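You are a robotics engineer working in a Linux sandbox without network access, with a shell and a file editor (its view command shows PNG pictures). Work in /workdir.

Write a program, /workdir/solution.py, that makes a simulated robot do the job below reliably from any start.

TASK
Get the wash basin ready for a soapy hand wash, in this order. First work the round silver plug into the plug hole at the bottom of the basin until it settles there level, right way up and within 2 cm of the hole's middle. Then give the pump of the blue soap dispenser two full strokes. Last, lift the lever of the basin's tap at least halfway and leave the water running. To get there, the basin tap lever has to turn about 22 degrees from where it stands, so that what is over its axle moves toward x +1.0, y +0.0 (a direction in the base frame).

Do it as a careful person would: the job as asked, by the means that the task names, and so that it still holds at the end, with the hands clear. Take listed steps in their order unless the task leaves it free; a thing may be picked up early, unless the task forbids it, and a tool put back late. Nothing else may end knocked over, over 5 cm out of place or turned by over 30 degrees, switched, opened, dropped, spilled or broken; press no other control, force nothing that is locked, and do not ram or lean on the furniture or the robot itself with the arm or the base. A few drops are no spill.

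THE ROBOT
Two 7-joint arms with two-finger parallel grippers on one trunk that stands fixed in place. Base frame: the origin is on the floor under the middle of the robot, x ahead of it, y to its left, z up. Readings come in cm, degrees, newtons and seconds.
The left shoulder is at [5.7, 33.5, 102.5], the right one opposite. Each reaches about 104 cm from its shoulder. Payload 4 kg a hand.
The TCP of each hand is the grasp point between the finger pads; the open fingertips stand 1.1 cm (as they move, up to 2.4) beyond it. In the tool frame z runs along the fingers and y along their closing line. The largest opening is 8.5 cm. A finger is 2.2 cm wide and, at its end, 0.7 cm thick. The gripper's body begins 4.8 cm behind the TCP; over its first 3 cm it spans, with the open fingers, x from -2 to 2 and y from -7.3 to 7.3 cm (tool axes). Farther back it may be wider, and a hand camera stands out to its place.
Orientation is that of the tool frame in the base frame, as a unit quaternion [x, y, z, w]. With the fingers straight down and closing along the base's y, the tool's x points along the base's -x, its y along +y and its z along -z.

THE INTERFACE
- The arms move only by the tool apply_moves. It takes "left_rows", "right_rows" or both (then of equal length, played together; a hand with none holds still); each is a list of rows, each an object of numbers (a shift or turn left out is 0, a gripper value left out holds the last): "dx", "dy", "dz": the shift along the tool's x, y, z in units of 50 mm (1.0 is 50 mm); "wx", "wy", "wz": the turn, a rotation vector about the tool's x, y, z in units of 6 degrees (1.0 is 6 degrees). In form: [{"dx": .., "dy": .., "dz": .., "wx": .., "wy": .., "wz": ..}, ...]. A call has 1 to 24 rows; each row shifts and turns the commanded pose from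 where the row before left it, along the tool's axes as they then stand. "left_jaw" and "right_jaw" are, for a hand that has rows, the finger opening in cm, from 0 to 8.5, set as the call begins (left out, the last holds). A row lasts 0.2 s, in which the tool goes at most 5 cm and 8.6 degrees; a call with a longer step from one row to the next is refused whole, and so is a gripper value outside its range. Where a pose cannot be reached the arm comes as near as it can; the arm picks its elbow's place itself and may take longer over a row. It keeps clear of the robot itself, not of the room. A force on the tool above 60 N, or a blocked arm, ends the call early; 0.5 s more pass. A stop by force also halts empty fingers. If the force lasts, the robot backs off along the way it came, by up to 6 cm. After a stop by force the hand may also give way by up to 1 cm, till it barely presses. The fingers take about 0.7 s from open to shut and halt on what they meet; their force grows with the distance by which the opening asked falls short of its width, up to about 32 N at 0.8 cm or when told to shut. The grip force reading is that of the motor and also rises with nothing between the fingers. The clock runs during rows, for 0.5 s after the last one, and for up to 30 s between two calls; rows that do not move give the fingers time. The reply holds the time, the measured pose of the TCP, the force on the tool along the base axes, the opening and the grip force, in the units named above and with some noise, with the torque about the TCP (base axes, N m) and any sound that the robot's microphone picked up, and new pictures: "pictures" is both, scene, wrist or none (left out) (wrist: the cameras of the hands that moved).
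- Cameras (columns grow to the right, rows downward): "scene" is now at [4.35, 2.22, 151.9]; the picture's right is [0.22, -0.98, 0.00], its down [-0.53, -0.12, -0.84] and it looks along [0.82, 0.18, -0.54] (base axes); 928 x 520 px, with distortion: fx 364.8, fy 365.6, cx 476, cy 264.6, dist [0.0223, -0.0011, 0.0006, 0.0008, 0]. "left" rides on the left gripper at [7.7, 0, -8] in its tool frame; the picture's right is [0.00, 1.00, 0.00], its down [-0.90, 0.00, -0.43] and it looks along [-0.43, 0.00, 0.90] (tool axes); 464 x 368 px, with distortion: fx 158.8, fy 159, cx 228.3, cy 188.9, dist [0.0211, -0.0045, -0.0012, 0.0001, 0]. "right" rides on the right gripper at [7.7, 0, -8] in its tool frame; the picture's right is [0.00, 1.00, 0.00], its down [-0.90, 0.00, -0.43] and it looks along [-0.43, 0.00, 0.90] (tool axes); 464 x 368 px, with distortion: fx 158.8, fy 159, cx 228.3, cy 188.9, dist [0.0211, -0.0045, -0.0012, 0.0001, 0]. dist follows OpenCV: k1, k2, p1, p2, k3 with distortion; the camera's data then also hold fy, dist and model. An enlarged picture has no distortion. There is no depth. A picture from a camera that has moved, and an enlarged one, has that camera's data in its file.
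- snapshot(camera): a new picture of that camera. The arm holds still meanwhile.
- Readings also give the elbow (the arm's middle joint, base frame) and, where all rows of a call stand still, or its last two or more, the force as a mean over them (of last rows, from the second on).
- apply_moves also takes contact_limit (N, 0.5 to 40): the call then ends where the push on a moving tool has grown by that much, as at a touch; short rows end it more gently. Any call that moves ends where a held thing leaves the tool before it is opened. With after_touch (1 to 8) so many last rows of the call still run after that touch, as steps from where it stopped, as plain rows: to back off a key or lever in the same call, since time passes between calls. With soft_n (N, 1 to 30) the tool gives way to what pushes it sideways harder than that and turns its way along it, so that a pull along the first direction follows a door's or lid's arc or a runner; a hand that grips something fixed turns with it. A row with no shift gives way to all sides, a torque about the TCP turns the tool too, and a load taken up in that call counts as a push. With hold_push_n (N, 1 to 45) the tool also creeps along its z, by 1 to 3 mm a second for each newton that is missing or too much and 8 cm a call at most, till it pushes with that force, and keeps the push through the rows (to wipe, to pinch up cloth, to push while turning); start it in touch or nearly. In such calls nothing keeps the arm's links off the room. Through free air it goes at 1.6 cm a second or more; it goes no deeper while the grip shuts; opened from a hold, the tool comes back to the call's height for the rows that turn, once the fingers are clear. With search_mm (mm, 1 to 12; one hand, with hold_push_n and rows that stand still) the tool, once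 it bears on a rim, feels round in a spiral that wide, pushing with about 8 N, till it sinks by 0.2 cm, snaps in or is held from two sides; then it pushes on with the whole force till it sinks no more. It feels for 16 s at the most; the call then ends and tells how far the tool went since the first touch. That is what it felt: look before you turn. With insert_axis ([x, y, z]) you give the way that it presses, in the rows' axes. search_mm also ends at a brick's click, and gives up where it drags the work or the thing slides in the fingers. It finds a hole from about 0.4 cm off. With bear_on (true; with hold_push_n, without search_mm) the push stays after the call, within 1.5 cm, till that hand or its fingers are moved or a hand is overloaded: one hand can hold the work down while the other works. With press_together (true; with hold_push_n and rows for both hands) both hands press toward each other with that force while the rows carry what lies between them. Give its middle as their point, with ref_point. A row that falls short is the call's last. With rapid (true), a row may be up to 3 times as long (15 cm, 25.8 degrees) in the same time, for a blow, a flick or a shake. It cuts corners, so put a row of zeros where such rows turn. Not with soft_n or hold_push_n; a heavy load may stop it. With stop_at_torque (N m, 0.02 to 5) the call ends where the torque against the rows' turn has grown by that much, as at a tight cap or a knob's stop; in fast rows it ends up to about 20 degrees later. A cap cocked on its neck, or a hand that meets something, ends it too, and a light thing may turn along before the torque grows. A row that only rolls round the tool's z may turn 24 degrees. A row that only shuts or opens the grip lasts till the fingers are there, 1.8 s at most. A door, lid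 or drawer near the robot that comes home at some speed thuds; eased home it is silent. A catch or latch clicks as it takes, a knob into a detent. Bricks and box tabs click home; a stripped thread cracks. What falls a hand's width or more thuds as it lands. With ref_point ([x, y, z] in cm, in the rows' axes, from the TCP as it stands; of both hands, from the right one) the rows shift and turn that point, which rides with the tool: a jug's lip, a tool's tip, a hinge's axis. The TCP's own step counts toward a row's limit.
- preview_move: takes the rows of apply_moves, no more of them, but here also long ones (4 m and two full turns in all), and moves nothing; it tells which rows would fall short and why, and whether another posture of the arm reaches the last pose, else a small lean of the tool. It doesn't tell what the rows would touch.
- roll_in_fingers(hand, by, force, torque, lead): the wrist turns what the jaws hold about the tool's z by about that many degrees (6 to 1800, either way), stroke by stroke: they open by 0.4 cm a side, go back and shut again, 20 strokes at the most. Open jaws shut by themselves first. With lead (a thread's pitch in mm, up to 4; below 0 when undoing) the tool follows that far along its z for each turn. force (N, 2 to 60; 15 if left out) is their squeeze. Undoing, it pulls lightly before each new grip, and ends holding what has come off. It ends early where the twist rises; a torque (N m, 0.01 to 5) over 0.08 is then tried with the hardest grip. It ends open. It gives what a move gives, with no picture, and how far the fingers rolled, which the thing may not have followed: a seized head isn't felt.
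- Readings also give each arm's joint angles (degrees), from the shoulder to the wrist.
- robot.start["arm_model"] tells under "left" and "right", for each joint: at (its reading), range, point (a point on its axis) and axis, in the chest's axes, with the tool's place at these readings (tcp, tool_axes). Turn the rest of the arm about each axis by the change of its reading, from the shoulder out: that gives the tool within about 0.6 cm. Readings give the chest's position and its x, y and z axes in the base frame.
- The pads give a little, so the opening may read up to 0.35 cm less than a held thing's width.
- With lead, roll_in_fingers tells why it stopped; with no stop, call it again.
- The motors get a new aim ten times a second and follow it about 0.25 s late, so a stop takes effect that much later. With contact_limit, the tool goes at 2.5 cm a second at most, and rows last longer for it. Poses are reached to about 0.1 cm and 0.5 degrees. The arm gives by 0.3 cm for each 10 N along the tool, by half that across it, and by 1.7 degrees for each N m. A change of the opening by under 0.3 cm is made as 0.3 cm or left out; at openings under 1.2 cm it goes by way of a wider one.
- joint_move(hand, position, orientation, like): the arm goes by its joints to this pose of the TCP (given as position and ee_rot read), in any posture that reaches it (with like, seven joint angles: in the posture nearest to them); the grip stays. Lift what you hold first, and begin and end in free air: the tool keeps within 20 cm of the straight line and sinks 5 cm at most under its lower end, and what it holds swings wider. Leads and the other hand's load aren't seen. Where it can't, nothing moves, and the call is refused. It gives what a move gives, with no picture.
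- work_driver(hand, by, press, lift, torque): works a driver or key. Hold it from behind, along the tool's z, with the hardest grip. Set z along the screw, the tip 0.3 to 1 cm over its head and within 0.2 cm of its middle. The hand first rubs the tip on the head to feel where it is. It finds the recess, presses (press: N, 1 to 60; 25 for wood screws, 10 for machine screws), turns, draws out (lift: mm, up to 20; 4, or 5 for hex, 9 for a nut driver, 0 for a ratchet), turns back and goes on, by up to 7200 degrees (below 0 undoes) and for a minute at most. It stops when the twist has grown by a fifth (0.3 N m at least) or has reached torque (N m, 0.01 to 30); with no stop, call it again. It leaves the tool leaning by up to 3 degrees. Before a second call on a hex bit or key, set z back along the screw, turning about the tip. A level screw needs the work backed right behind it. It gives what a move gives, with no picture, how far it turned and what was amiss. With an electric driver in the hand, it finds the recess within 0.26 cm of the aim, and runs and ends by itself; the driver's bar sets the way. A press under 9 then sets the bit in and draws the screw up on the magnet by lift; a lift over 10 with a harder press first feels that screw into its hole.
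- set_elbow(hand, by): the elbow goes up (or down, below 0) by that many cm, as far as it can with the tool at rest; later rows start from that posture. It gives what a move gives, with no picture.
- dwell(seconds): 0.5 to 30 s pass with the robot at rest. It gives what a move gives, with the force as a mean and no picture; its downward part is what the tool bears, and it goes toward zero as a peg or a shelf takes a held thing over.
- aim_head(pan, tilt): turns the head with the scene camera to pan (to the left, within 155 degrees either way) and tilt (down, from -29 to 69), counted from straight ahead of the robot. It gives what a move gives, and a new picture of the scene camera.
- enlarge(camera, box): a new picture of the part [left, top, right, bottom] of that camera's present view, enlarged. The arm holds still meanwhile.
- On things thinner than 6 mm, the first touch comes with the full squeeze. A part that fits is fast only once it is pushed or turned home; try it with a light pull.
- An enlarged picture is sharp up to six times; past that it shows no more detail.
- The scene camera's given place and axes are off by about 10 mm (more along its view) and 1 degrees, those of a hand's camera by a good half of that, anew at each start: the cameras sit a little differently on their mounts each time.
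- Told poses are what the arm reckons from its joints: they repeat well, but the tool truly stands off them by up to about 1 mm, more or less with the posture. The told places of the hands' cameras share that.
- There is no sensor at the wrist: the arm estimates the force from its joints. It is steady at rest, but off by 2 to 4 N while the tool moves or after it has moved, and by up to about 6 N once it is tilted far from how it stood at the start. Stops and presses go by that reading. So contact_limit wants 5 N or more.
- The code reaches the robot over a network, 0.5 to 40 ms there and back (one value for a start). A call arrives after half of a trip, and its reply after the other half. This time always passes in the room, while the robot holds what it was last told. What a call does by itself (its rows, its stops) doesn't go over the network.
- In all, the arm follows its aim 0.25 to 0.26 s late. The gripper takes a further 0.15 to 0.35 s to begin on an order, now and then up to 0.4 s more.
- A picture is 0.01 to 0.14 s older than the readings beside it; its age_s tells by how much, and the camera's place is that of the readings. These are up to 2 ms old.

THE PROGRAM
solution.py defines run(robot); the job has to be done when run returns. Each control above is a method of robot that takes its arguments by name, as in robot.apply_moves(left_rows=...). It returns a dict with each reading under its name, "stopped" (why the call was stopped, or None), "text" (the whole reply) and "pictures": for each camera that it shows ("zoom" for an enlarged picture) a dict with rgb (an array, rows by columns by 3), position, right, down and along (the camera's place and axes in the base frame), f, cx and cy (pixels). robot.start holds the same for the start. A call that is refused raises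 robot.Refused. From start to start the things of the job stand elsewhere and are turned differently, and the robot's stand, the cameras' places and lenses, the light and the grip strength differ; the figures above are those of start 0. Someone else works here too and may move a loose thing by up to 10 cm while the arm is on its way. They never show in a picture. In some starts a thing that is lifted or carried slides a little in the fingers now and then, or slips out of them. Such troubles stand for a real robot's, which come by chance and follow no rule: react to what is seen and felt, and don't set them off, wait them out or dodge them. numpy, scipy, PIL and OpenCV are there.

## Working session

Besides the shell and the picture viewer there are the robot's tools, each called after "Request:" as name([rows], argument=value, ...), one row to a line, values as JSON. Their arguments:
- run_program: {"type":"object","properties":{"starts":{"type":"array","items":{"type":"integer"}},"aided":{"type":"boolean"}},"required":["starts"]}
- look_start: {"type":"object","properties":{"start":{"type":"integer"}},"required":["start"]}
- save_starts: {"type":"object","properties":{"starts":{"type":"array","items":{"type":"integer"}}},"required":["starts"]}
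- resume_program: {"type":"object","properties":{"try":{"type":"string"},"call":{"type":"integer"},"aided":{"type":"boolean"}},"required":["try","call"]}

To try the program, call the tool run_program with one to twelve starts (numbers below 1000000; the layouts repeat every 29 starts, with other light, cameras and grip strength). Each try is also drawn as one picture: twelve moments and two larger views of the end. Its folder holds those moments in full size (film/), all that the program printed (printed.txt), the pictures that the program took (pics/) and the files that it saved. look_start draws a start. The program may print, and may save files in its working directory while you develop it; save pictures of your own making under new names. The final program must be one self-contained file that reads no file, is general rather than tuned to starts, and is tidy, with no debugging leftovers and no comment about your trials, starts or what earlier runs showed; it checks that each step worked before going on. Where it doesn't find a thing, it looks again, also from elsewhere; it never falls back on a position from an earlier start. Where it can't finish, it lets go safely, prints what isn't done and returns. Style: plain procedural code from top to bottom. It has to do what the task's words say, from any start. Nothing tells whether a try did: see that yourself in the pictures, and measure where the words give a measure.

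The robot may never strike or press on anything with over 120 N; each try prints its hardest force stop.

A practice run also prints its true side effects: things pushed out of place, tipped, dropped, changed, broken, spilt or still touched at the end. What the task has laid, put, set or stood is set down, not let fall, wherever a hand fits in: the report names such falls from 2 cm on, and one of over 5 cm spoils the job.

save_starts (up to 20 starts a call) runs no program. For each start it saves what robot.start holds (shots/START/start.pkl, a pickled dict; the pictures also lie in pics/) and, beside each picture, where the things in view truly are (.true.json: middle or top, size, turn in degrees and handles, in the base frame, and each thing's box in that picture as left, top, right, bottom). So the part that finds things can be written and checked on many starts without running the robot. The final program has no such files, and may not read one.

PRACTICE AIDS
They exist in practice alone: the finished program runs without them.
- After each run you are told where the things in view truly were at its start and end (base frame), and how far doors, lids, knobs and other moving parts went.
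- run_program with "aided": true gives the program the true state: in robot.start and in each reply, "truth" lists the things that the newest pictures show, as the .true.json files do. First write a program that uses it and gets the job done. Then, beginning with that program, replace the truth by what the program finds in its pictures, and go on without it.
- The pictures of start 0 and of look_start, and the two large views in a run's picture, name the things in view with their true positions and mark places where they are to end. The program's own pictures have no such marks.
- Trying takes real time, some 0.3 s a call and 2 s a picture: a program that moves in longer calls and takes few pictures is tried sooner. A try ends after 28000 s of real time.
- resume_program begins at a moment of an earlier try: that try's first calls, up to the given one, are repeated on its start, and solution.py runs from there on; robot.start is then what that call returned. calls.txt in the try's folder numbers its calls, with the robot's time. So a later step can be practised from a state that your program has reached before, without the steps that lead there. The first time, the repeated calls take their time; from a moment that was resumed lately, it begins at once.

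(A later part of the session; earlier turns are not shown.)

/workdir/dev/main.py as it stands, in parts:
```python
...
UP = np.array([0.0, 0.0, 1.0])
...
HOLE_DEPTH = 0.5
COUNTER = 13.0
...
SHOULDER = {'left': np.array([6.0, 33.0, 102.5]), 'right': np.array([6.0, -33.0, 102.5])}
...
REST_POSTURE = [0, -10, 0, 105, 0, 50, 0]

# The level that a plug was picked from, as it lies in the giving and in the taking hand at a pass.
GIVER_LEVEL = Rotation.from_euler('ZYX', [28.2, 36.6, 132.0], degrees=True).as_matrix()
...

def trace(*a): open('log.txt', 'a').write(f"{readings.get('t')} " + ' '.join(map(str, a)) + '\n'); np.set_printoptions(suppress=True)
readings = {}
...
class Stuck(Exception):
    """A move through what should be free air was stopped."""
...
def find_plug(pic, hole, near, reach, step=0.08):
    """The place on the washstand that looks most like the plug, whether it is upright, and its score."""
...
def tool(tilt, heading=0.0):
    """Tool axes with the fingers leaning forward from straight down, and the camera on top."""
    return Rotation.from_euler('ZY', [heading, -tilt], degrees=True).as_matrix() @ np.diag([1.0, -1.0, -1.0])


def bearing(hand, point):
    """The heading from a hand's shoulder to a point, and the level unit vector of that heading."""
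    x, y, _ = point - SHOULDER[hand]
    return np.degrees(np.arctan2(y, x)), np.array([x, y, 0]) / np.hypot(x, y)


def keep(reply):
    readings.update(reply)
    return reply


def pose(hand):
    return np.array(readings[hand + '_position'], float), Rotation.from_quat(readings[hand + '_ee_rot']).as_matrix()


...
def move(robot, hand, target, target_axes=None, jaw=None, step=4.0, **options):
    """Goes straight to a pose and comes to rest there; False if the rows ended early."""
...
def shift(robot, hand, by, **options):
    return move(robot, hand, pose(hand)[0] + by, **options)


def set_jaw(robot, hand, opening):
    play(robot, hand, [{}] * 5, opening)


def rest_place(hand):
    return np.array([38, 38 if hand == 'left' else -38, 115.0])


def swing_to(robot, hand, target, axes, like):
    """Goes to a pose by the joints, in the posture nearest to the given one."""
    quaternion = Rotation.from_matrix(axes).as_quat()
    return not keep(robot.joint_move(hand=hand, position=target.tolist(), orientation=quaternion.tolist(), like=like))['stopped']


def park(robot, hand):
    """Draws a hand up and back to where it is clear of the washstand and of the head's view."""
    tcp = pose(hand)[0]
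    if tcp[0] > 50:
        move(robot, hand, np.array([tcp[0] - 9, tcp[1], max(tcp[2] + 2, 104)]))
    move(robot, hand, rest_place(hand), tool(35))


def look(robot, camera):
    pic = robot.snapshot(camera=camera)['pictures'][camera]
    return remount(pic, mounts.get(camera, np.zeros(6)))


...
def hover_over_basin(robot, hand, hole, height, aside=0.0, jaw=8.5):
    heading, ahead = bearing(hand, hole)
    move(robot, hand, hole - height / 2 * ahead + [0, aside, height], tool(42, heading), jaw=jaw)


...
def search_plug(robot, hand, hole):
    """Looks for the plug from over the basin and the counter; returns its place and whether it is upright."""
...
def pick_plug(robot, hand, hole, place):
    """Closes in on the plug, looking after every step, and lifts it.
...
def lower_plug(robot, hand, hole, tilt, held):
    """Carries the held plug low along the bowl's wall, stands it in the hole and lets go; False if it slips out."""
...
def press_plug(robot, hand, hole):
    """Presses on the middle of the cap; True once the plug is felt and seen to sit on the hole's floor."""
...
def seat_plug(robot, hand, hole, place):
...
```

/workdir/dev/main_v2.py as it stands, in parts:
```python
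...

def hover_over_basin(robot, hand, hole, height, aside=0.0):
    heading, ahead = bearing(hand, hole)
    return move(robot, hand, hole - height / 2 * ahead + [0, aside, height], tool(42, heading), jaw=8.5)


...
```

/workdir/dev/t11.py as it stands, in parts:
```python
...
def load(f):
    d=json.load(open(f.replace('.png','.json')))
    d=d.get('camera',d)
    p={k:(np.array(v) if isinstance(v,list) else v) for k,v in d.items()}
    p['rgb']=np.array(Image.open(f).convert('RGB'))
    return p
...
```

```bash
cd /workdir && sed -n 330,760p dev/main.py
```

```text
def row(axes, shift, turn=(0, 0, 0)):
    """A row for a shift in the base frame and a turn about the tool's axes."""
    values = [*(axes.T @ shift / 5), *(np.divide(turn, 6))]
    return dict(zip(('dx', 'dy', 'dz', 'wx', 'wy', 'wz'), map(float, values)))


def play(robot, hand, rows, jaw=None, **options):
    """Plays rows on one hand; False if they ended at a touch or because the held thing slipped out."""
    if jaw is not None:
        options[hand + '_jaw'] = jaw
    stopped = keep(robot.apply_moves(**{hand + '_rows': rows}, **options))['stopped']
    if stopped and 'contact_limit' not in options: trace(' STOP', stopped, pose(hand)[0], gap(hand))
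    if stopped and 'contact_limit' not in options and 'left the tool' not in stopped:
        raise Stuck(stopped)
    return not stopped


def move(robot, hand, target, target_axes=None, jaw=None, step=4.0, **options):
    """Goes straight to a pose and comes to rest there; False if the rows ended early."""
    tcp, axes = pose(hand)
    turn = np.zeros(3) if target_axes is None else Rotation.from_matrix(axes.T @ target_axes).as_rotvec(degrees=True)
    count = int(max(np.linalg.norm(target - tcp) / step, np.linalg.norm(turn) / 7)) + 1
    rows = [row(axes @ Rotation.from_rotvec(turn * i / count, degrees=True).as_matrix(), (target - tcp) / count, turn / count)
            for i in range(count)] + [{}] * 2
    return all(play(robot, hand, rows[i:i + 24], jaw, **options) for i in range(0, len(rows), 24))


def shift(robot, hand, by, **options):
    return move(robot, hand, pose(hand)[0] + by, **options)


def set_jaw(robot, hand, opening):
    play(robot, hand, [{}] * 5, opening)


def rest_place(hand):
    return np.array([38, 38 if hand == 'left' else -38, 115.0])


def swing_to(robot, hand, target, axes, like):
    """Goes to a pose by the joints, in the posture nearest to the given one."""
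    quaternion = Rotation.from_matrix(axes).as_quat()
    return not keep(robot.joint_move(hand=hand, position=target.tolist(), orientation=quaternion.tolist(), like=like))['stopped']


def park(robot, hand):
    """Draws a hand up and back to where it is clear of the washstand and of the head's view."""
    tcp = pose(hand)[0]
    if tcp[0] > 50:
        move(robot, hand, np.array([tcp[0] - 9, tcp[1], max(tcp[2] + 2, 104)]))
    move(robot, hand, rest_place(hand), tool(35))


def look(robot, camera):
    pic = robot.snapshot(camera=camera)['pictures'][camera]
    return remount(pic, mounts.get(camera, np.zeros(6)))


def look_closely(robot, camera, pic, point, radius):
    """An enlarged picture round a point of a camera's present view, or that view if the point is out of it."""
    size = np.array(pic['rgb'].shape[1::-1])
    half = pic['f'] * radius / max((point - pic['position']) @ pic['along'], 1)
    low, high = (np.clip(project(pic, point) + d, 0, size).astype(int) for d in (-half, half))
    if (high - low).min() < 16:
        return pic
    zoom = robot.enlarge(camera=camera, box=[*map(int, low), *map(int, high)])['pictures']['zoom']
    return remount(zoom, mounts.get(camera, np.zeros(6)))


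def hover_over_basin(robot, hand, hole, height, aside=0.0, jaw=8.5):
    heading, ahead = bearing(hand, hole)
    move(robot, hand, hole - height / 2 * ahead + [0, aside, height], tool(42, heading), jaw=jaw)


def calibrate(robot, hand, hole):
    """Holds the open fingers before the white basin to learn how their camera sits; False if they aren't made out."""
    hover_over_basin(robot, hand, hole, 28)
    for height, aside in ((16, 0), (18, 4), (20, -4)):
        if hand not in mounts:
            hover_over_basin(robot, hand, hole, height, aside)
            mount = fit_mount(look_closely(robot, hand, look(robot, hand), pose(hand)[0], 6.5), *pose(hand))
            if mount is not None:
                mounts[hand] = mount
    return hand in mounts


# ---------------------------------------------------------------- the survey

def survey(robot):
    """Clears the head's view and returns a picture of the washstand with the hole's rough place in it."""
    for hand in ('right', 'left'):
        swing_to(robot, hand, rest_place(hand), tool(35), REST_POSTURE)
    for pan, tilt in ((0, 38), (-30, 42), (30, 42)):
        pic = keep(robot.aim_head(pan=pan, tilt=tilt))['pictures']['scene']
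        hole = find_basin(pic)
        if hole is not None:
            return pic, hole
    return None, None


def spot_plug(robot, pic, hole):
    """The plug's place as the head sees it, looking at one side of the counter after the other."""
    for side in (1, -1):
        middle = hole + [5, 34 * side, COUNTER]
        place, _, score = find_plug(look_closely(robot, 'scene', pic, middle, 22), hole, middle, (28, 22), 0.15)
        if score > 0.62:
            return place
    return None


def feel_height(robot, hand, point, force):
    """Lowers the shut fingers onto a point at the basin's bottom; returns the height at which they bear."""
    axes = tool(42, bearing(hand, point)[0])
    above = point + 2 * UP - axes @ SHUT_TIP
    move(robot, hand, above + UP, axes, jaw=0)
    move(robot, hand, above, axes)
    shift(robot, hand, -6 * UP, step=0.3, contact_limit=force)
    height = tip(hand)[2]
    trace(' feel', force, tip(hand).round(2))
    move(robot, hand, above + UP, axes)
    return height


def measure_hole(robot, hand, rough):
    """The plug hole's place, as the hand camera sees it and at the height that the fingers feel."""
    if not calibrate(robot, hand, rough):
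        return None
    for height, aside in ((16, 0), (22, 4), (26, -4)):
        hover_over_basin(robot, hand, rough, height, aside)
        hole = find_hole(look(robot, hand), rough, 9)
        if hole is not None:
            hole[2] = feel_height(robot, hand, hole - HOLE_DEPTH * UP, 6) + HOLE_DEPTH
            hover_over_basin(robot, hand, hole, 24)
            if abs(hole[2] - HOLE_RING) < 0.8:
                return hole
    return None


# ---------------------------------------------------------------- the plug

def search_plug(robot, hand, hole):
    """Looks for the plug from over the basin and the counter; returns its place and whether it is upright."""
    shift(robot, hand, max(hole[2] + 26 - pose(hand)[0][2], 0) * UP - [3, 0, 0], jaw=8.5)
    best = None, True, 0.55
    for x, y in ((-1, 0), (0, 32), (12, 34), (-8, 36), (0, -30)):
        middle = hole + [x, y, COUNTER if y else 2]
        if abs(middle[1] - SHOULDER[hand][1]) < 55:
            move(robot, hand, np.r_[middle[:2] - [9, 0], hole[2] + 27], tool(42))
            if not y:
                hover_over_basin(robot, hand, hole, 16)
            best = max(best, find_plug(look(robot, hand), hole, middle, 16), key=lambda fit: fit[2])
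            shift(robot, hand, (hole[2] + 27 - pose(hand)[0][2]) * UP)
        if best[2] > 0.75:
            break
    return best[:2]


def grip_pose(hand, hole, place):
    """Tilt, heading and TCP for gripping the cap, with the wrist in reach and the hand clear of rim, wall and ledge."""
    choices = []
    for turn in (0, -25, 25, -50, 50):
        heading = turn + (bearing(hand, place)[0] if place[2] < hole[2] + 5 else 0)
        for tilt in range(42, 59):
            axes = tool(tilt, heading)
            slope = np.tan(np.radians(tilt))
            tcp = place + tool(90, heading)[:, 2] * 0.65 * (slope - 1 / slope) + 0.15 * UP - axes @ GRIPPING_TIP
            wrist, underside = tcp + axes @ WRIST, tcp + UNDERSIDE @ axes.T
            in_reach = np.linalg.norm(wrist + 3 * UP - SHOULDER[hand]) < 71
            if in_reach and (tcp + axes @ CAMERA)[0] < hole[0] + MIRROR_LEDGE - 3.2:
                break
        if turn == 0 or in_reach and abs(wrist[1] - hole[1]) < COUNTER_HALF_WIDTH + 2:
            room = (underside[:, 2] - ground(hole, underside)).min()
            choices.append((min(room, -0.2), tilt, heading, tcp))
    return max(choices, key=lambda choice: choice[0])[1:]


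def holds_plug(hand):
    return 4.8 < gap(hand) < 5.8


def pick_plug(robot, hand, hole, place):
    """Closes in on the plug, looking after every step, and lifts it.

    Returns the tool's tilt and the middle of the plug's underside in the tool frame, or None.
    """
    stands = [(-8, 0, 11), (-2, 0, 4), (0, 0, 0)]
    stage, blind, misses = 0, 0, 0
    for _ in range(14):
        tilt, heading, tcp = grip_pose(hand, hole, place)
        axes = tool(tilt, heading)
        if stage < 2:
            move(robot, hand, tcp + stands[stage] + np.multiply((-4, -3, 4), blind), axes, jaw=7)
        else:
            move(robot, hand, tcp + 2.2 * UP, axes)
            move(robot, hand, tcp, axes, step=0.4, contact_limit=6)
        trace(' stage', stage, tilt, round(heading), (pose(hand)[0] - tcp).round(2))
        seen, _, score = find_plug(look(robot, hand), hole, place, (15, 12, 2)[stage])
        still = score > 0.55 and np.linalg.norm((seen - place)[:2]) < (25, 1.5, 0.6)[stage]
        if stage == 2:
            if still:
                set_jaw(robot, hand, 0)
                trace(' grip', gap(hand))
                held = axes.T @ (seen - pose(hand)[0]) * [1, 0, 1]
                if holds_plug(hand) and shift(robot, hand, 3.3 * UP - [0.5, 0, 0], step=1) and holds_plug(hand):
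                    return tilt, held
                set_jaw(robot, hand, 7)
                misses += 1
            shift(robot, hand, 4 * UP - [1, 0, 0])
        if blind == 2 and score < 0.55 or misses == 2:
            return None
        if score > 0.55:
            place, stage, blind = seen, stage + 1 if still and stage < 2 else 1, 0
        else:
            stage, blind = 0, blind + (stage == 0)
    return None


def turn_plug_over(robot, hole, place):
    """The right hand lifts the overturned plug and the left takes it from the other side; returns as pick_plug."""
    park(robot, 'left')
    grip = pick_plug(robot, 'right', hole, place) if calibrate(robot, 'right', hole) else None
    if grip is not None:
        tilt, held = grip
        middle = hole + [-9, 0, 29]
        giver = GIVER_LEVEL @ tool(tilt)
        hover_over_basin(robot, 'right', hole, 22, jaw=None)
        swing_to(robot, 'right', middle - giver @ held, giver, [5, 48, 0, 100, -118, 73, 9])
    if grip is None or not holds_plug('right'):
        park(robot, 'right')
        return None

    # Seen in the taker's level frame, the plug stands upright under the left hand as it would on a table.
    taker = TAKER_LEVEL @ tool(42)
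    held = GRIPPING_TIP + tool(42).T @ (0.2 * UP)
    foot = middle - PLUG_HEIGHT * TAKER_LEVEL[:, 2]
    for height in (12, 4):
        move(robot, 'left', foot + height * TAKER_LEVEL[:, 2] - taker @ held, taker, jaw=7.5)
    pic = look(robot, 'left')
    seen = find_held_plug({**pic, **{key: pic[key] @ TAKER_LEVEL for key in ('position', 'right', 'down', 'along')}},
                          foot @ TAKER_LEVEL)
    if seen is not None:
        foot = TAKER_LEVEL @ np.r_[seen[:2], (foot @ TAKER_LEVEL)[2]]
        move(robot, 'left', foot + 2.5 * TAKER_LEVEL[:, 2] - taker @ held, taker)
        move(robot, 'left', foot - taker @ held, taker, step=0.4, contact_limit=6)
        trace(' take', (pose('left')[0] - foot + taker @ held).round(2))
        set_jaw(robot, 'left', 0)
    trace(' gaps', gap('left'), gap('right'))
    giver, taker = ('right', 'left') if holds_plug('left') else ('left', 'right')
    set_jaw(robot, giver, 7.5)
    shift(robot, giver, -10 * pose(giver)[1][:, 2], step=2)
    swing_to(robot, giver, rest_place(giver), tool(35), REST_POSTURE)
    hover_over_basin(robot, taker, hole, 22, jaw=None)
    if taker == 'left':
        return 42, held
    lower_plug(robot, 'right', hole, *grip)
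    park(robot, 'right')
    return None


def lower_plug(robot, hand, hole, tilt, held):
    """Carries the held plug low along the bowl's wall, stands it in the hole and lets go; False if it slips out."""
    seat = hole - HOLE_DEPTH * UP
    tcp, axes = pose(hand)
    x, y, _ = tcp + axes @ held - hole
    way = [(seat + [-1, np.sign(y) * out, up], 0) for out, up in ((18.5, 16.8), (14, 10.5), (10, 6)) if out < abs(y)]
    for foot, heading in way + [(seat + 2.5 * UP, bearing(hand, hole)[0])]:
        axes = tool(min(tilt, 46), heading)
        if not move(robot, hand, foot - axes @ held, axes, step=1.5) or not holds_plug(hand):
            return False
    seen = find_held_plug(look(robot, hand), foot)
    shift(robot, hand, (foot - (foot if seen is None else seen)) * [1, 1, 0] - UP)
    shift(robot, hand, -3 * UP, step=0.3, contact_limit=6)
    trace(' down', (pose(hand)[0] + axes @ held - seat).round(2))
    set_down = holds_plug(hand)
    set_jaw(robot, hand, 7)
    shift(robot, hand, 3 * UP - 2 * bearing(hand, hole)[1], step=2)
    return set_down


def plug_in_hole(robot, hand, hole):
    """The plug's place if it is seen upright over the hole, or None."""
    heading, ahead = bearing(hand, hole)
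    move(robot, hand, hole - 5 * ahead + 7 * UP, tool(42, heading), jaw=7)
    place, upright, score = find_plug(look(robot, hand), hole, hole, 6)
    return place if upright and score > 0.55 and np.linalg.norm((place - hole)[:2]) < 1.2 else None


def press_plug(robot, hand, hole):
    """Presses on the middle of the cap; True once the plug is felt and seen to sit on the hole's floor."""
    top = hole[2] - HOLE_DEPTH + PLUG_HEIGHT
    for force in (18, 27, 36):
        place = plug_in_hole(robot, hand, hole)
        if place is None:
            break
        if abs(feel_height(robot, hand, np.r_[place[:2], top], force) - top) < 0.15:
            return plug_in_hole(robot, hand, hole) is not None
    return False


def seat_plug(robot, hand, hole, place):
    upright = True
    for _ in range(6):
        if place is None:
            place, upright = search_plug(robot, hand, hole)
        if place is None:
            return False
        if upright or place[2] > hole[2] + 5:
            grip = pick_plug(robot, hand, hole, place)
        elif hand == 'left':
            grip = turn_plug_over(robot, hole, place)
        else:
            return False
        if grip is not None and lower_plug(robot, hand, hole, *grip) and press_plug(robot, hand, hole):
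            return True
        place = None
    return False


# ---------------------------------------------------------------- the soap

def search_dispenser(robot, hand, hole):
    for aside in (-12, -26, 10):
        move(robot, hand, hole + [-6, aside, 36], tool(68), jaw=8.5)
        pump = find_dispenser(look(robot, hand), hole)
        if pump is not None:
            return pump
    return None


def aim_at_pump(robot, hand, hole, pump):
    """Brings the fingertips over the pump's head, looking after every step; returns its place, or None."""
    for back, height in ((14, 3.5), (4, 2.5), (0, 1.5)):
        heading, ahead = bearing(hand, pump)
        axes = tool(68, heading)
        move(robot, hand, pump - axes @ SHUT_TIP - back * ahead + height * UP, axes, jaw=8.5 if back > 10 else 4.5)
        pic = look(robot, hand)
        near = find_dispenser(pic, hole) if back > 10 else pump
        pump = None if near is None else find_pump(look_closely(robot, hand, pic, near - 2 * UP, 6), near, 2.5)
        if pump is None:
            return None
    return pump


def stroke_pump(robot, hand, pump):
    """Feels for the pump's top, presses until the force shows its end and lets it rise; returns the way it went."""
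    heading, ahead = bearing(hand, pump)
    axes = tool(68, heading)
    set_jaw(robot, hand, 0)
    move(robot, hand, pump - axes @ SHUT_TIP + UP, axes)
    touched = not shift(robot, hand, -2.2 * UP, step=0.3, contact_limit=5)
    top = tip(hand)
    trace(' touch', touched, (top - pump).round(2))
    if not touched or abs(top[2] - pump[2]) > 0.9:
        shift(robot, hand, 3 * UP)
        return 0.0
    # The arm yields by several cm under this load, so the rows reach far beyond the pump's travel.
    rise = 9.0
    rows = [row(axes, (-11 * UP - 0.5 * ahead) / 16)] * 16 + [row(axes, rise / 3 * UP)] * 3 + [{}] * 3
    play(robot, hand, rows, contact_limit=40, after_touch=6)
    depth = top[2] + rise - tip(hand)[2]
    trace(' stroke', round(depth, 2), [l[:18] for l in readings['text'].split('\n') if l.startswith('a touch')], readings['stopped'])
    move(robot, hand, pump - axes @ SHUT_TIP + 2.5 * UP, axes)
    return depth


def pump_soap(robot, hand, hole):
    strokes, pump = 0, None
    for _ in range(7):
        if pump is None:
            pump = search_dispenser(robot, hand, hole)
        if pump is None:
            return False
        pump = aim_at_pump(robot, hand, hole, pump)
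        if pump is not None and stroke_pump(robot, hand, pump) > 0.95 * PUMP_TRAVEL:
            strokes += 1
        if strokes == 2:
            shift(robot, hand, -14 * bearing(hand, pump)[1] + UP)
            return True
    return False


# ---------------------------------------------------------------- the tap

def lift_lever(robot, hand, axle, angle):
    """Pinches the end of the lever, which stands at an angle, and swings it up; returns the angle it is left at."""
    axes = tool(70 - angle / 2)
    grip = axle + lifted(angle) @ LEVER_GRIP - 1.2 * axes[:, 2] + 0.3 * UP
    move(robot, hand, grip + [-2, 0, 2], axes, jaw=4.5)
    move(robot, hand, grip, axes, step=0.5, contact_limit=6)
    set_jaw(robot, hand, 0)
    trace(' pinch', gap(hand), (pose(hand)[0] - grip).round(2))
    shut = lifted(-angle) @ (pose(hand)[0] - axle)
    for aim in (8, 16, 22, 26, 28, 28, 28):
        if aim > angle and angle < 23 and 1.6 < gap(hand) < 2.6:
            move(robot, hand, axle + lifted(aim) @ shut, tool(70 - aim / 2))
            now = pose(hand)[0] - axle
            angle = np.degrees(np.arctan2(now[2], -now[0]) - np.arctan2(shut[2], -shut[0]))
            trace(' swing', aim, round(angle, 1), readings[hand + '_ft_force'])
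    set_jaw(robot, hand, 4.5)
    shift(robot, hand, -5 * pose(hand)[1][:, 2])
    return angle


def open_tap(robot, hand, hole):
    """Lifts the lever until a look shows it well over halfway up."""
    axle, found, angle = hole + TAP_AXLE, False, 0
    for attempt in range(6):
        stand = LEVER_GRIP + [-10, 0, 4] + attempt // 2 * np.array([-1, 0, 2])
        move(robot, hand, axle + lifted(angle) @ stand, tool(70 - angle), jaw=8.5)
        pic = look(robot, hand)
        fits = [(*find_lever(pic, axle, 0.5 if found else 2.0, a), a) for a in range(0, 29 if found else 1, 4)]
        trace(' lever', [(f[2], round(f[1], 2)) for f in fits], (fits[0][0] - hole - TAP_AXLE).round(2))
        seen, score, seen_angle = max(fits, key=lambda fit: fit[1])
        if score > (0.85 if found else 1.0):
            if seen_angle >= 20:
                return True
            axle, found = axle if found else seen, True
            angle = lift_lever(robot, hand, axle, seen_angle)
    return False


# ---------------------------------------------------------------- the job

def do_job(robot, to_do):
    """Takes the steps in their order, striking each off the list once it is checked."""
    scene, rough = survey(robot)
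    if rough is None:
        return
    plug = spot_plug(robot, scene, rough)
    hand = 'left' if rough[1] + (rough[1] + 30 if plug is None else plug[1]) > -12 else 'right'
    hole = measure_hole(robot, hand, rough)
```

```bash
cd /workdir && sed -n 760,810p dev/main.py; echo ------; cat dev/h1.py; echo ------; cat dev/h2.py; echo -----; cat dev/t11.py; ls runs/023_start37; cat runs/023_start37/calls.txt | head -50
```

```text
    hole = measure_hole(robot, hand, rough)
    if hole is None or not seat_plug(robot, hand, hole, None if plug is None else plug + hole - rough):
        return
    to_do.pop(0)

    if hand == 'left':
        park(robot, 'left')
    if not calibrate(robot, 'right', hole):
        return
    hover_over_basin(robot, 'right', hole, 30)
    if not pump_soap(robot, 'right', hole):
        return
    to_do.pop(0)

    hand = hand if hole[1] > 3 else 'right'
    if hand == 'left':
        park(robot, 'right')
    if open_tap(robot, hand, hole):
        to_do.pop(0)


def let_go(robot, hand):
    """Sets down what a hand still holds and draws the hand clear."""
    if holds_plug(hand):
        shift(robot, hand, -30 * UP, step=0.5, contact_limit=6)
    if pose(hand)[0][0] > 50:
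        set_jaw(robot, hand, 7)
        park(robot, hand)


def run(robot):
    readings.clear()
    mounts.clear()
    keep(robot.start)
    to_do = ['seating the plug', 'two strokes of the soap pump', 'opening the tap']
    try:
        do_job(robot, to_do)
    except (Stuck, robot.Refused) as reason:
        print('Broke off:', reason)
    for hand in ('left', 'right'):
        try:
            let_go(robot, hand)
        except (Stuck, robot.Refused) as reason:
            print(f'The {hand} hand is not clear:', reason)
    print('Not done: ' + ', '.join(to_do) if to_do else 'The basin is ready.')
------


def run(robot):
    keep(robot.start)
    rough = np.array([77.3, -4.5, 75.0])
    calibrate(robot, 'left', rough)
    print(seat_plug(robot, 'left', rough, None))
    r = robot.snapshot(camera='left')
    print([(t['centre'], t['tilt']) for t in r.get('truth', []) if 'plug' in t['name']])
    park(robot, 'left')
------


def run(robot):
    keep(robot.start)
    hole = np.array([77.3, -4.5, 75.0])
    hand = 'left'
    def truth():
        r = robot.snapshot(camera=hand)
        return [(np.array(t['centre']), t['tilt']) for t in r.get('truth', []) if 'plug' in t['name']][0]
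    for k, (tilt, hd) in enumerate(((42, -25), (42, 10), (36, -25), (42, -50))):
        axes = tool(tilt, hd)
        move(robot, hand, hole + [-5, 2, 9], tool(42, -25), jaw=6.5)
        c, t = truth()
        tcp = np.r_[c[:2], 75] - axes @ GRIPPING_TIP
        move(robot, hand, tcp + 3 * UP, axes); move(robot, hand, tcp + UP, axes)
        move(robot, hand, tcp - 1.5 * UP, axes, step=0.3, contact_limit=6)
        z0 = pose(hand)[0] - tcp
        set_jaw(robot, hand, 0)
        print((c - hole).round(1), t, 'at', z0.round(2), 'gap', gap(hand), readings[hand + '_ft_force'], truth())
        if holds_plug(hand):
            ok = shift(robot, hand, 3 * UP, step=1); print('  lifted', ok, gap(hand), truth())
            if k == 0 or ok:
                pic = look(robot, hand); look_closely(robot, hand, pic, pose(hand)[0], 5)
            ok = shift(robot, hand, 6 * UP, step=2); print('  lifted', ok, gap(hand), truth())
            robot.enlarge(camera='scene', box=[int(v) for v in np.r_[project(robot.snapshot(camera='scene')['pictures']['scene'], pose(hand)[0]) - 25, project(robot.snapshot(camera='scene')['pictures']['scene'], pose(hand)[0]) + 25]])
            shift(robot, hand, -6 * UP, step=2); shift(robot, hand, -4 * UP, step=.4, contact_limit=6)
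        set_jaw(robot, hand, 6.5); shift(robot, hand, 3 * UP)
-----
import sys, json, numpy as np
sys.path.insert(0,'dev')
import main as M
from PIL import Image
def load(f):
    d=json.load(open(f.replace('.png','.json')))
    d=d.get('camera',d)
    p={k:(np.array(v) if isinstance(v,list) else v) for k,v in d.items()}
    p['rgb']=np.array(Image.open(f).convert('RGB'))
    return p
if __name__=='__main__':
    p=M.remount(load('runs/018_start30/pics/028_left.png'),np.array([-0.48,0.1,-0.23,-0.21,0.09,0.1]))
    for dz in np.arange(-2,1.1,0.25):
        f,s=M.match_plug(p,np.array([77.15,-4.5,77+dz]),2,0.05)
        print(round(dz,2),f.round(2),round(s,2))
calls.txt
film
film.png
log.txt
pics
printed.txt
solution.py
1 7.2 s joint_move
2 15.0 s joint_move
3 16.3 s aim_head
4 16.4 s enlarge
5 19.7 s apply_moves
6 21.4 s apply_moves
7 21.4 s snapshot
8 21.4 s enlarge
9 23.6 s apply_moves
10 24.7 s apply_moves
11 27.3 s apply_moves
12 28.4 s apply_moves
13 30.5 s apply_moves
14 33.4 s apply_moves
15 33.4 s snapshot
16 35.1 s apply_moves
17 35.1 s snapshot
18 36.3 s apply_moves
19 38.4 s apply_moves
20 38.4 s snapshot
21 40.5 s apply_moves
22 41.9 s apply_moves
23 43.4 s apply_moves
24 45.9 s apply_moves
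25 47.2 s apply_moves
26 49.7 s apply_moves
27 49.7 s snapshot
28 51.4 s apply_moves
29 52.5 s apply_moves
30 57.1 s apply_moves
31 58.4 s apply_moves
32 59.5 s apply_moves
33 60.6 s apply_moves
34 65.8 s apply_moves
35 67.1 s apply_moves
36 68.2 s apply_moves
37 69.3 s apply_moves
38 74.4 s apply_moves
39 75.7 s apply_moves
40 78.0 s apply_moves
41 79.3 s apply_moves
42 80.4 s apply_moves
43 80.4 s snapshot
44 81.9 s apply_moves
45 81.9 s snapshot
46 83.5 s apply_moves
47 83.5 s snapshot
48 84.7 s apply_moves
49 86.8 s apply_moves
50 86.9 s snapshot
```

```bash
cd /workdir && cp dev/main.py dev/main_v3.py && python - <<'EOF'
import re
s=open('dev/main.py').read()
a=s.index('def turn_plug_over'); b=s.index('def lower_plug')
s=s[:a]+s[b:]
a=s.index('# The level that a plug was picked from'); b=s.index('def trace(')
s=s[:a]+s[b:]
s=s.replace('''def hover_over_basin(robot, hand, hole, height, aside=0.0, jaw=8.5):
    heading, ahead = bearing(hand, hole)
    move(robot, hand, hole - height / 2 * ahead + [0, aside, height], tool(42, heading), jaw=jaw)''','''def hover_over_basin(robot, hand, hole, height, aside=0.0):
    heading, ahead = bearing(hand, hole)
    move(robot, hand, hole - height / 2 * ahead + [0, aside, height], tool(42, heading), jaw=8.5)''')
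a=s.index('def swing_to'); b=s.index('def park(')
s=s[:a]+'''def swing_to_rest(robot, hand):
    """Takes a hand to its place of rest by the joints, in a posture from which it reaches the whole washstand."""
    quaternion = Rotation.from_matrix(tool(35)).as_quat()
    stopped = keep(robot.joint_move(hand=hand, position=rest_place(hand).tolist(), orientation=quaternion.tolist(),
                                    like=REST_POSTURE))['stopped']
    if stopped:
        raise Stuck(stopped)


'''+s[b:]
s=s.replace("        swing_to(robot, hand, rest_place(hand), tool(35), REST_POSTURE)\n","        swing_to_rest(robot, hand)\n")
a=s.index('def search_plug'); b=s.index('def grip_pose')
s=s[:a]+'''def search_plug(robot, hand, hole):
    """Looks for the plug from over the basin and the counter; returns its place, or None."""
    shift(robot, hand, max(hole[2] + 26 - pose(hand)[0][2], 0) * UP - [3, 0, 0], jaw=8.5)
    found, best = None, 0.55
    for x, y in ((-1, 0), (0, 32), (12, 34), (-8, 36), (0, -30)):
        middle = hole + [x, y, COUNTER if y else 2]
        if best < 0.75 and abs(middle[1] - SHOULDER[hand][1]) < 55:
            move(robot, hand, np.r_[middle[:2] - [9, 0], hole[2] + 27], tool(42))
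            if not y:
                hover_over_basin(robot, hand, hole, 16)
            place, _, score = find_plug(look(robot, hand), hole, middle, 16)
            if score > best:
                found, best = place, score
            shift(robot, hand, (hole[2] + 27 - pose(hand)[0][2]) * UP)
    return found


'''+s[b:]
a=s.index('def seat_plug'); b=s.index('# ---------------------------------------------------------------- the soap')
s=s[:a]+'''def seat_plug(robot, hand, hole, place):
    """Picks, lowers and presses the plug, and looks for it anew whenever one of these fails."""
    for _ in range(5):
        if place is None:
            place = search_plug(robot, hand, hole)
        if place is None:
            return False
        grip = pick_plug(robot, hand, hole, place)
        if grip is not None and lower_plug(robot, hand, hole, *grip) and press_plug(robot, hand, hole):
            return True
        place = None
    return False


'''+s[b:]
open('dev/main.py','w').write(s)
EOF
cat runs/030_start37/log.txt | head -40; cat runs/023_start37/log.txt | head -30; python - <<'EOF'
import sys; sys.path.insert(0,'/workdir/dev')
import json,glob
for i in range(29):
    f=glob.glob(f'/workdir/shots/{i}/pics/*scene.true.json')
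    if not f: f=glob.glob(f'/workdir/shots/{i}/*scene.true.json')
    t=json.load(open(f[0]))
    t=t if isinstance(t,list) else t.get('things',t)
    print(i,[(x['name'][:14],[round(v,1) for v in x.get('centre',x.get('top',[0]))]) for x in t if any(k in x['name'] for k in('plug','dispenser','lever'))])
EOF
```

```text
16.3  basin [77.5  7.  88.7] 1.11
16.3  plug [([5.15, 42.4, 13.0], 0.95), ([5.9, 42.85, 13.0], 1.06)]
21.6  mount [ 0.27  0.4  -0.93  0.21  0.1   0.03] 0.38
23.1  hole [77.4   5.65 75.  ] 0.91
28.6  feel 6 [77.42  5.63 74.51]
34.8  stage 0 42 0 [-7.85  0.05 10.94]
34.8  plug [([4.06, 41.81, 13.0], 0.95), ([4.3, 41.81, 13.0], 0.62)]
36.6  stage 1 42 0 [-1.98 -0.05  3.96]
36.6  plug [([4.14, 41.81, 13.0], 1.01), ([4.22, 41.81, 13.0], 0.59)]
40.1  stage 2 42 0 [ 0.   -0.07 -0.02]
40.1  plug [([4.14, 41.73, 13.0], 1.0), ([4.14, 41.73, 13.0], 0.67)]
42.0  grip 5.32
54.2  held [ 0.05  0.1  -0.15] 0.68
57.9  down [ 0.03 -0.15  0.18]
62.2  plug [([-0.08, -0.08, 0.0], 1.0), ([0.16, -0.08, 0.0], 0.74)]
68.7  feel 18 [77.7   5.33 76.45]
71.1  plug [([0.0, 0.16, 0.0], 0.96), ([0.16, -0.16, 0.0], 0.73)]
81.4  mount [-0.02  0.55 -0.12 -0.13 -0.05  0.04] 0.48
85.8  dispenser [ 99.62077209 -10.00146053 106.31096836] 38
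87.6  dispenser [100.42840462  -9.82964309 106.31096836] 32
87.6  pump [ 99.98 -10.03 106.31] 1.58
89.9  pump [ 99.88  -9.98 106.31] 1.86
91.3  pump [ 99.83 -10.03 106.31] 1.76
96.8  touch True [ 0.01 -0.05 -0.02]
102.7  stroke 1.64 ['a touch in row 13;'] None
105.9  dispenser [100.45083543  -9.80072403 106.31096836] 31
105.9  pump [ 99.95 -10.   106.31] 1.63
107.6  pump [ 99.85 -10.   106.31] 1.88
109.0  pump [ 99.85 -10.   106.31] 1.75
114.3  touch True [ 0.01  0.01 -0.05]
120.0  stroke 1.57 ['a touch in row 12;'] None
133.7  lever [(0, 1.48)] [ 0.   -0.08 -0.  ]
139.3  pinch 2.19 [-0.03 -0.11  0.03]
140.5  swing 8 1.9 [-3.9, -2.0, -7.6]
141.7  swing 16 10.5 [-12.5, 0.5, -11.5]
142.8  swing 22 23.0 [-10.2, 1.8, -11.7]
147.9  lever [(0, 0.56), (4, 0.62), (8, 0.67), (12, 0.67), (16, 0.78), (20, 0.85), (24, 1.07), (28, 1.19)] [ 0.48 -0.08 -0.  ]
16.3  basin [77.5  7.  88.7] 1.11
16.3  spot [84.4 49.4 88. ] 0.97
16.3  dispenser [ 99.1466476   -8.60260869 106.3       ] 40
21.4  mount [ 0.28  0.43 -0.92  0.14  0.03  0.12] 0.34
21.4  hole [77.4   5.65 75.  ] 0.91
27.3  feel 6 [77.42  5.64 74.51]
33.4  plug 0 42 [81.43 47.49 88.  ] 0.94 [-7.9  -0.07 11.03]
35.1  plug 1 42 [81.51 47.41 88.  ] 1.04 [-2.04  0.02  4.  ]
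38.4  plug 2 42 [81.51 47.33 88.  ] 0.96 [0.01 0.02 0.04]
43.4  STOP stopped in row 5 (left hand): the held thing left the tool; the commanded pose is now the measured one [75.62 30.9  93.92] 2.99
49.7  in basin [-0.32 -0.08  0.  ] 0.72
57.1  feel 18 [77.21  5.56 74.51]
65.8  feel 27 [77.24  5.47 74.48]
74.4  feel 36 [77.27  5.52 74.49]
80.4  in basin [-0.24 -0.08  0.  ] 0.72
81.9  plug 0 42 [77.08  5.57 75.  ] 0.74 [-8.01  0.07 10.94]
83.5  plug 1 42 [77.16  5.49 75.  ] 0.61 [-1.97  0.01  3.9 ]
86.8  plug 2 42 [77.32  5.57 75.  ] 0.62 [-0.03 -0.01 -0.01]
94.3  plug 1 42 [77.24  5.49 75.  ] 0.6 [-1.96  0.02  4.07]
97.6  plug 2 42 [77.4   5.49 75.  ] 0.66 [-0.01  0.05 -0.03]
104.9  plug 1 42 [77.24  5.49 75.  ] 0.6 [-1.96  0.04  4.04]
108.2  plug 2 42 [77.32  5.49 75.  ] 0.64 [-0.02 -0.05  0.01]
115.5  plug 1 42 [77.24  5.57 75.  ] 0.61 [-2.03  0.04  4.1 ]
118.8  plug 2 42 [77.4   5.49 75.  ] 0.69 [ 0.01 -0.01  0.05]
125.9  plug 1 42 [77.24  5.49 75.  ] 0.6 [-1.96  0.09  4.02]
129.2  plug 2 42 [77.32  5.49 75.  ] 0.65 [-0.02  0.03  0.07]
136.3  plug 1 42 [77.24  5.57 75.  ] 0.61 [-2.01 -0.02  3.99]
139.6  plug 2 42 [77.32  5.49 75.  ] 0.65 [-0.01 -0.06  0.03]
147.2  plug 1 42 [77.24  5.49 75.  ] 0.61 [-1.96 -0.06  3.97]
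0 [('basin plug', [86.3, 30.1, 89.0]), ('soap dispenser', [98.9, -21.1, 105.7]), ('basin tap leve', [91.6, -0.5, 95.7])]
1 [('basin plug', [80.5, 39.8, 89.0]), ('soap dispenser', [97.2, -22.7, 105.7]), ('basin tap leve', [91.6, -5.5, 95.7])]
2 [('basin plug', [98.2, 34.9, 89.0]), ('soap dispenser', [98.9, -30.4, 105.7]), ('basin tap leve', [91.6, -10.5, 95.7])]
3 [('basin plug', [88.7, 43.6, 89.0]), ('soap dispenser', [98.9, -16.0, 105.7]), ('basin tap leve', [91.6, 4.5, 95.7])]
4 [('basin plug', [82.4, 41.2, 89.0]), ('soap dispenser', [98.9, -15.2, 105.7]), ('basin tap leve', [91.6, -0.5, 95.7])]
5 [('basin plug', [85.3, 39.9, 89.0]), ('soap dispenser', [98.9, -19.4, 105.7]), ('basin tap leve', [91.6, -5.5, 95.7])]
6 [('basin plug', [91.3, 39.9, 89.0]), ('soap dispenser', [98.9, -14.3, 105.7]), ('basin tap leve', [91.6, -0.5, 95.7])]
7 [('basin plug', [92.5, 31.7, 89.0]), ('soap dispenser', [98.9, -13.9, 105.7]), ('basin tap leve', [91.6, -0.5, 95.7])]
8 [('basin plug', [81.4, 47.4, 89.0]), ('soap dispenser', [98.9, -9.5, 105.7]), ('basin tap leve', [91.6, 4.5, 95.7])]
9 [('basin plug', [75.2, 38.8, 89.0]), ('soap dispenser', [98.9, -9.1, 105.7]), ('basin tap leve', [91.6, 4.5, 95.7])]
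10 [('basin plug', [68.6, 38.1, 89.0]), ('soap dispenser', [98.9, -14.9, 105.7]), ('basin tap leve', [91.6, -0.5, 95.7])]
11 [('basin plug', [71.6, 36.6, 89.0]), ('soap dispenser', [97.3, -17.7, 105.7]), ('basin tap leve', [91.6, -0.5, 95.7])]
12 [('basin plug', [73.2, 28.4, 89.0]), ('soap dispenser', [98.9, -30.5, 105.7]), ('basin tap leve', [91.6, -10.5, 95.7])]
13 [('basin plug', [82.4, 42.3, 89.0]), ('soap dispenser', [98.9, -10.4, 105.7]), ('basin tap leve', [91.6, 4.5, 95.7])]
14 [('basin plug', [84.2, 31.7, 89.0]), ('soap dispenser', [98.9, -13.9, 105.7]), ('basin tap leve', [91.6, -0.5, 95.7])]
15 [('basin plug', [85.4, -2.4, 89.0]), ('soap dispenser', [83.9, -61.5, 105.7]), ('basin tap leve', [76.6, -45.5, 95.7])]
16 [('basin plug', [85.9, 41.1, 89.0]), ('soap dispenser', [98.9, -13.9, 105.7]), ('basin tap leve', [91.6, -0.5, 95.7])]
17 [('basin plug', [83.1, 40.1, 89.0]), ('soap dispenser', [98.9, -9.4, 105.7]), ('basin tap leve', [91.6, 4.5, 95.7])]
18 [('basin plug', [69.9, 49.4, 89.0]), ('soap dispenser', [98.9, -9.5, 105.7]), ('basin tap leve', [91.6, 4.5, 95.7])]
19 [('basin plug', [75.3, 38.6, 89.0]), ('soap dispenser', [98.9, -20.8, 105.7]), ('basin tap leve', [91.6, -0.5, 95.7])]
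20 [('basin plug', [75.1, 36.1, 89.0]), ('soap dispenser', [98.9, -19.7, 105.7]), ('basin tap leve', [91.6, -0.5, 95.7])]
21 [('basin plug', [91.4, 39.0, 89.0]), ('soap dispenser', [98.9, -15.4, 105.7]), ('basin tap leve', [91.6, -0.5, 95.7])]
22 [('basin plug', [92.2, 30.0, 89.0]), ('soap dispenser', [98.9, -19.5, 105.7]), ('basin tap leve', [91.6, -5.5, 95.7])]
23 [('basin plug', [88.7, 33.6, 89.0]), ('soap dispenser', [98.9, -14.5, 105.7]), ('basin tap leve', [91.6, -0.5, 95.7])]
24 [('basin plug', [84.3, -1.7, 89.0]), ('soap dispenser', [83.9, -58.8, 105.7]), ('basin tap leve', [76.6, -45.5, 95.7])]
25 [('basin plug', [79.1, 30.6, 89.0]), ('soap dispenser', [98.9, -13.7, 105.7]), ('basin tap leve', [91.6, -0.5, 95.7])]
26 [('basin plug', [77.5, 44.4, 89.0]), ('soap dispenser', [98.9, -15.9, 105.7]), ('basin tap leve', [91.6, 4.5, 95.7])]
27 [('basin plug', [101.2, 35.4, 89.0]), ('soap dispenser', [98.9, -21.1, 105.7]), ('basin tap leve', [91.6, -0.5, 95.7])]
28 [('basin plug', [85.3, 33.8, 89.0]), ('soap dispenser', [98.9, -13.7, 105.7]), ('basin tap leve', [91.6, -0.5, 95.7])]
```

```bash
cd /workdir && cat > dev/h3.py <<'EOF'


_lower = lower_plug
_n = []
def lower_plug(robot, hand, hole, tilt, held):
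    if _n:
        return _lower(robot, hand, hole, tilt, held)
    _n.append(1)
    seat = hole - HOLE_DEPTH * UP
    tcp, axes = pose(hand)
    foot0 = tcp + axes @ held
    foot1 = seat + [-1, 18.5, 16.8]
    frac = {0: 0.15, 1: 0.45, 2: 0.7, 3: 0.9}[int(round(abs(robot.start['left_position'][0]) * 100)) % 4]
    axes = tool(min(tilt, 46), 0)
    move(robot, hand, foot0 + frac * (foot1 - foot0) - axes @ held, axes, step=1.5)
    set_jaw(robot, hand, 6.2)
    set_jaw(robot, hand, 0)
    r = robot.snapshot(camera=hand)
    print('dropped at', frac, (foot0 + frac * (foot1 - foot0) - hole).round(1), [((np.array(t['centre']) - hole).round(1), t['tilt']) for t in r.get('truth', []) if 'plug' in t['name']])
    return False


def pump_soap(*a):
    return False
def calibrate(robot, hand, hole, _c=calibrate):
    if hand == 'right' and _n: raise Stuck('test over')
    return _c(robot, hand, hole)
EOF
cat dev/main.py dev/h3.py > solution.py; python - <<'EOF'
import pickle
for i in range(29):
    s=pickle.load(open(f'/workdir/shots/{i}/start.pkl','rb'))
    print(i,int(round(abs(s['left_position'][0])*100))%4,end='; ')
EOF
```

```text
0 2; 1 2; 2 0; 3 2; 4 3; 5 0; 6 3; 7 3; 8 2; 9 2; 10 2; 11 0; 12 0; 13 3; 14 1; 15 1; 16 2; 17 0; 18 1; 19 2; 20 2; 21 0; 22 3; 23 0; 24 0; 25 0; 26 2; 27 2; 28 2; 
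```

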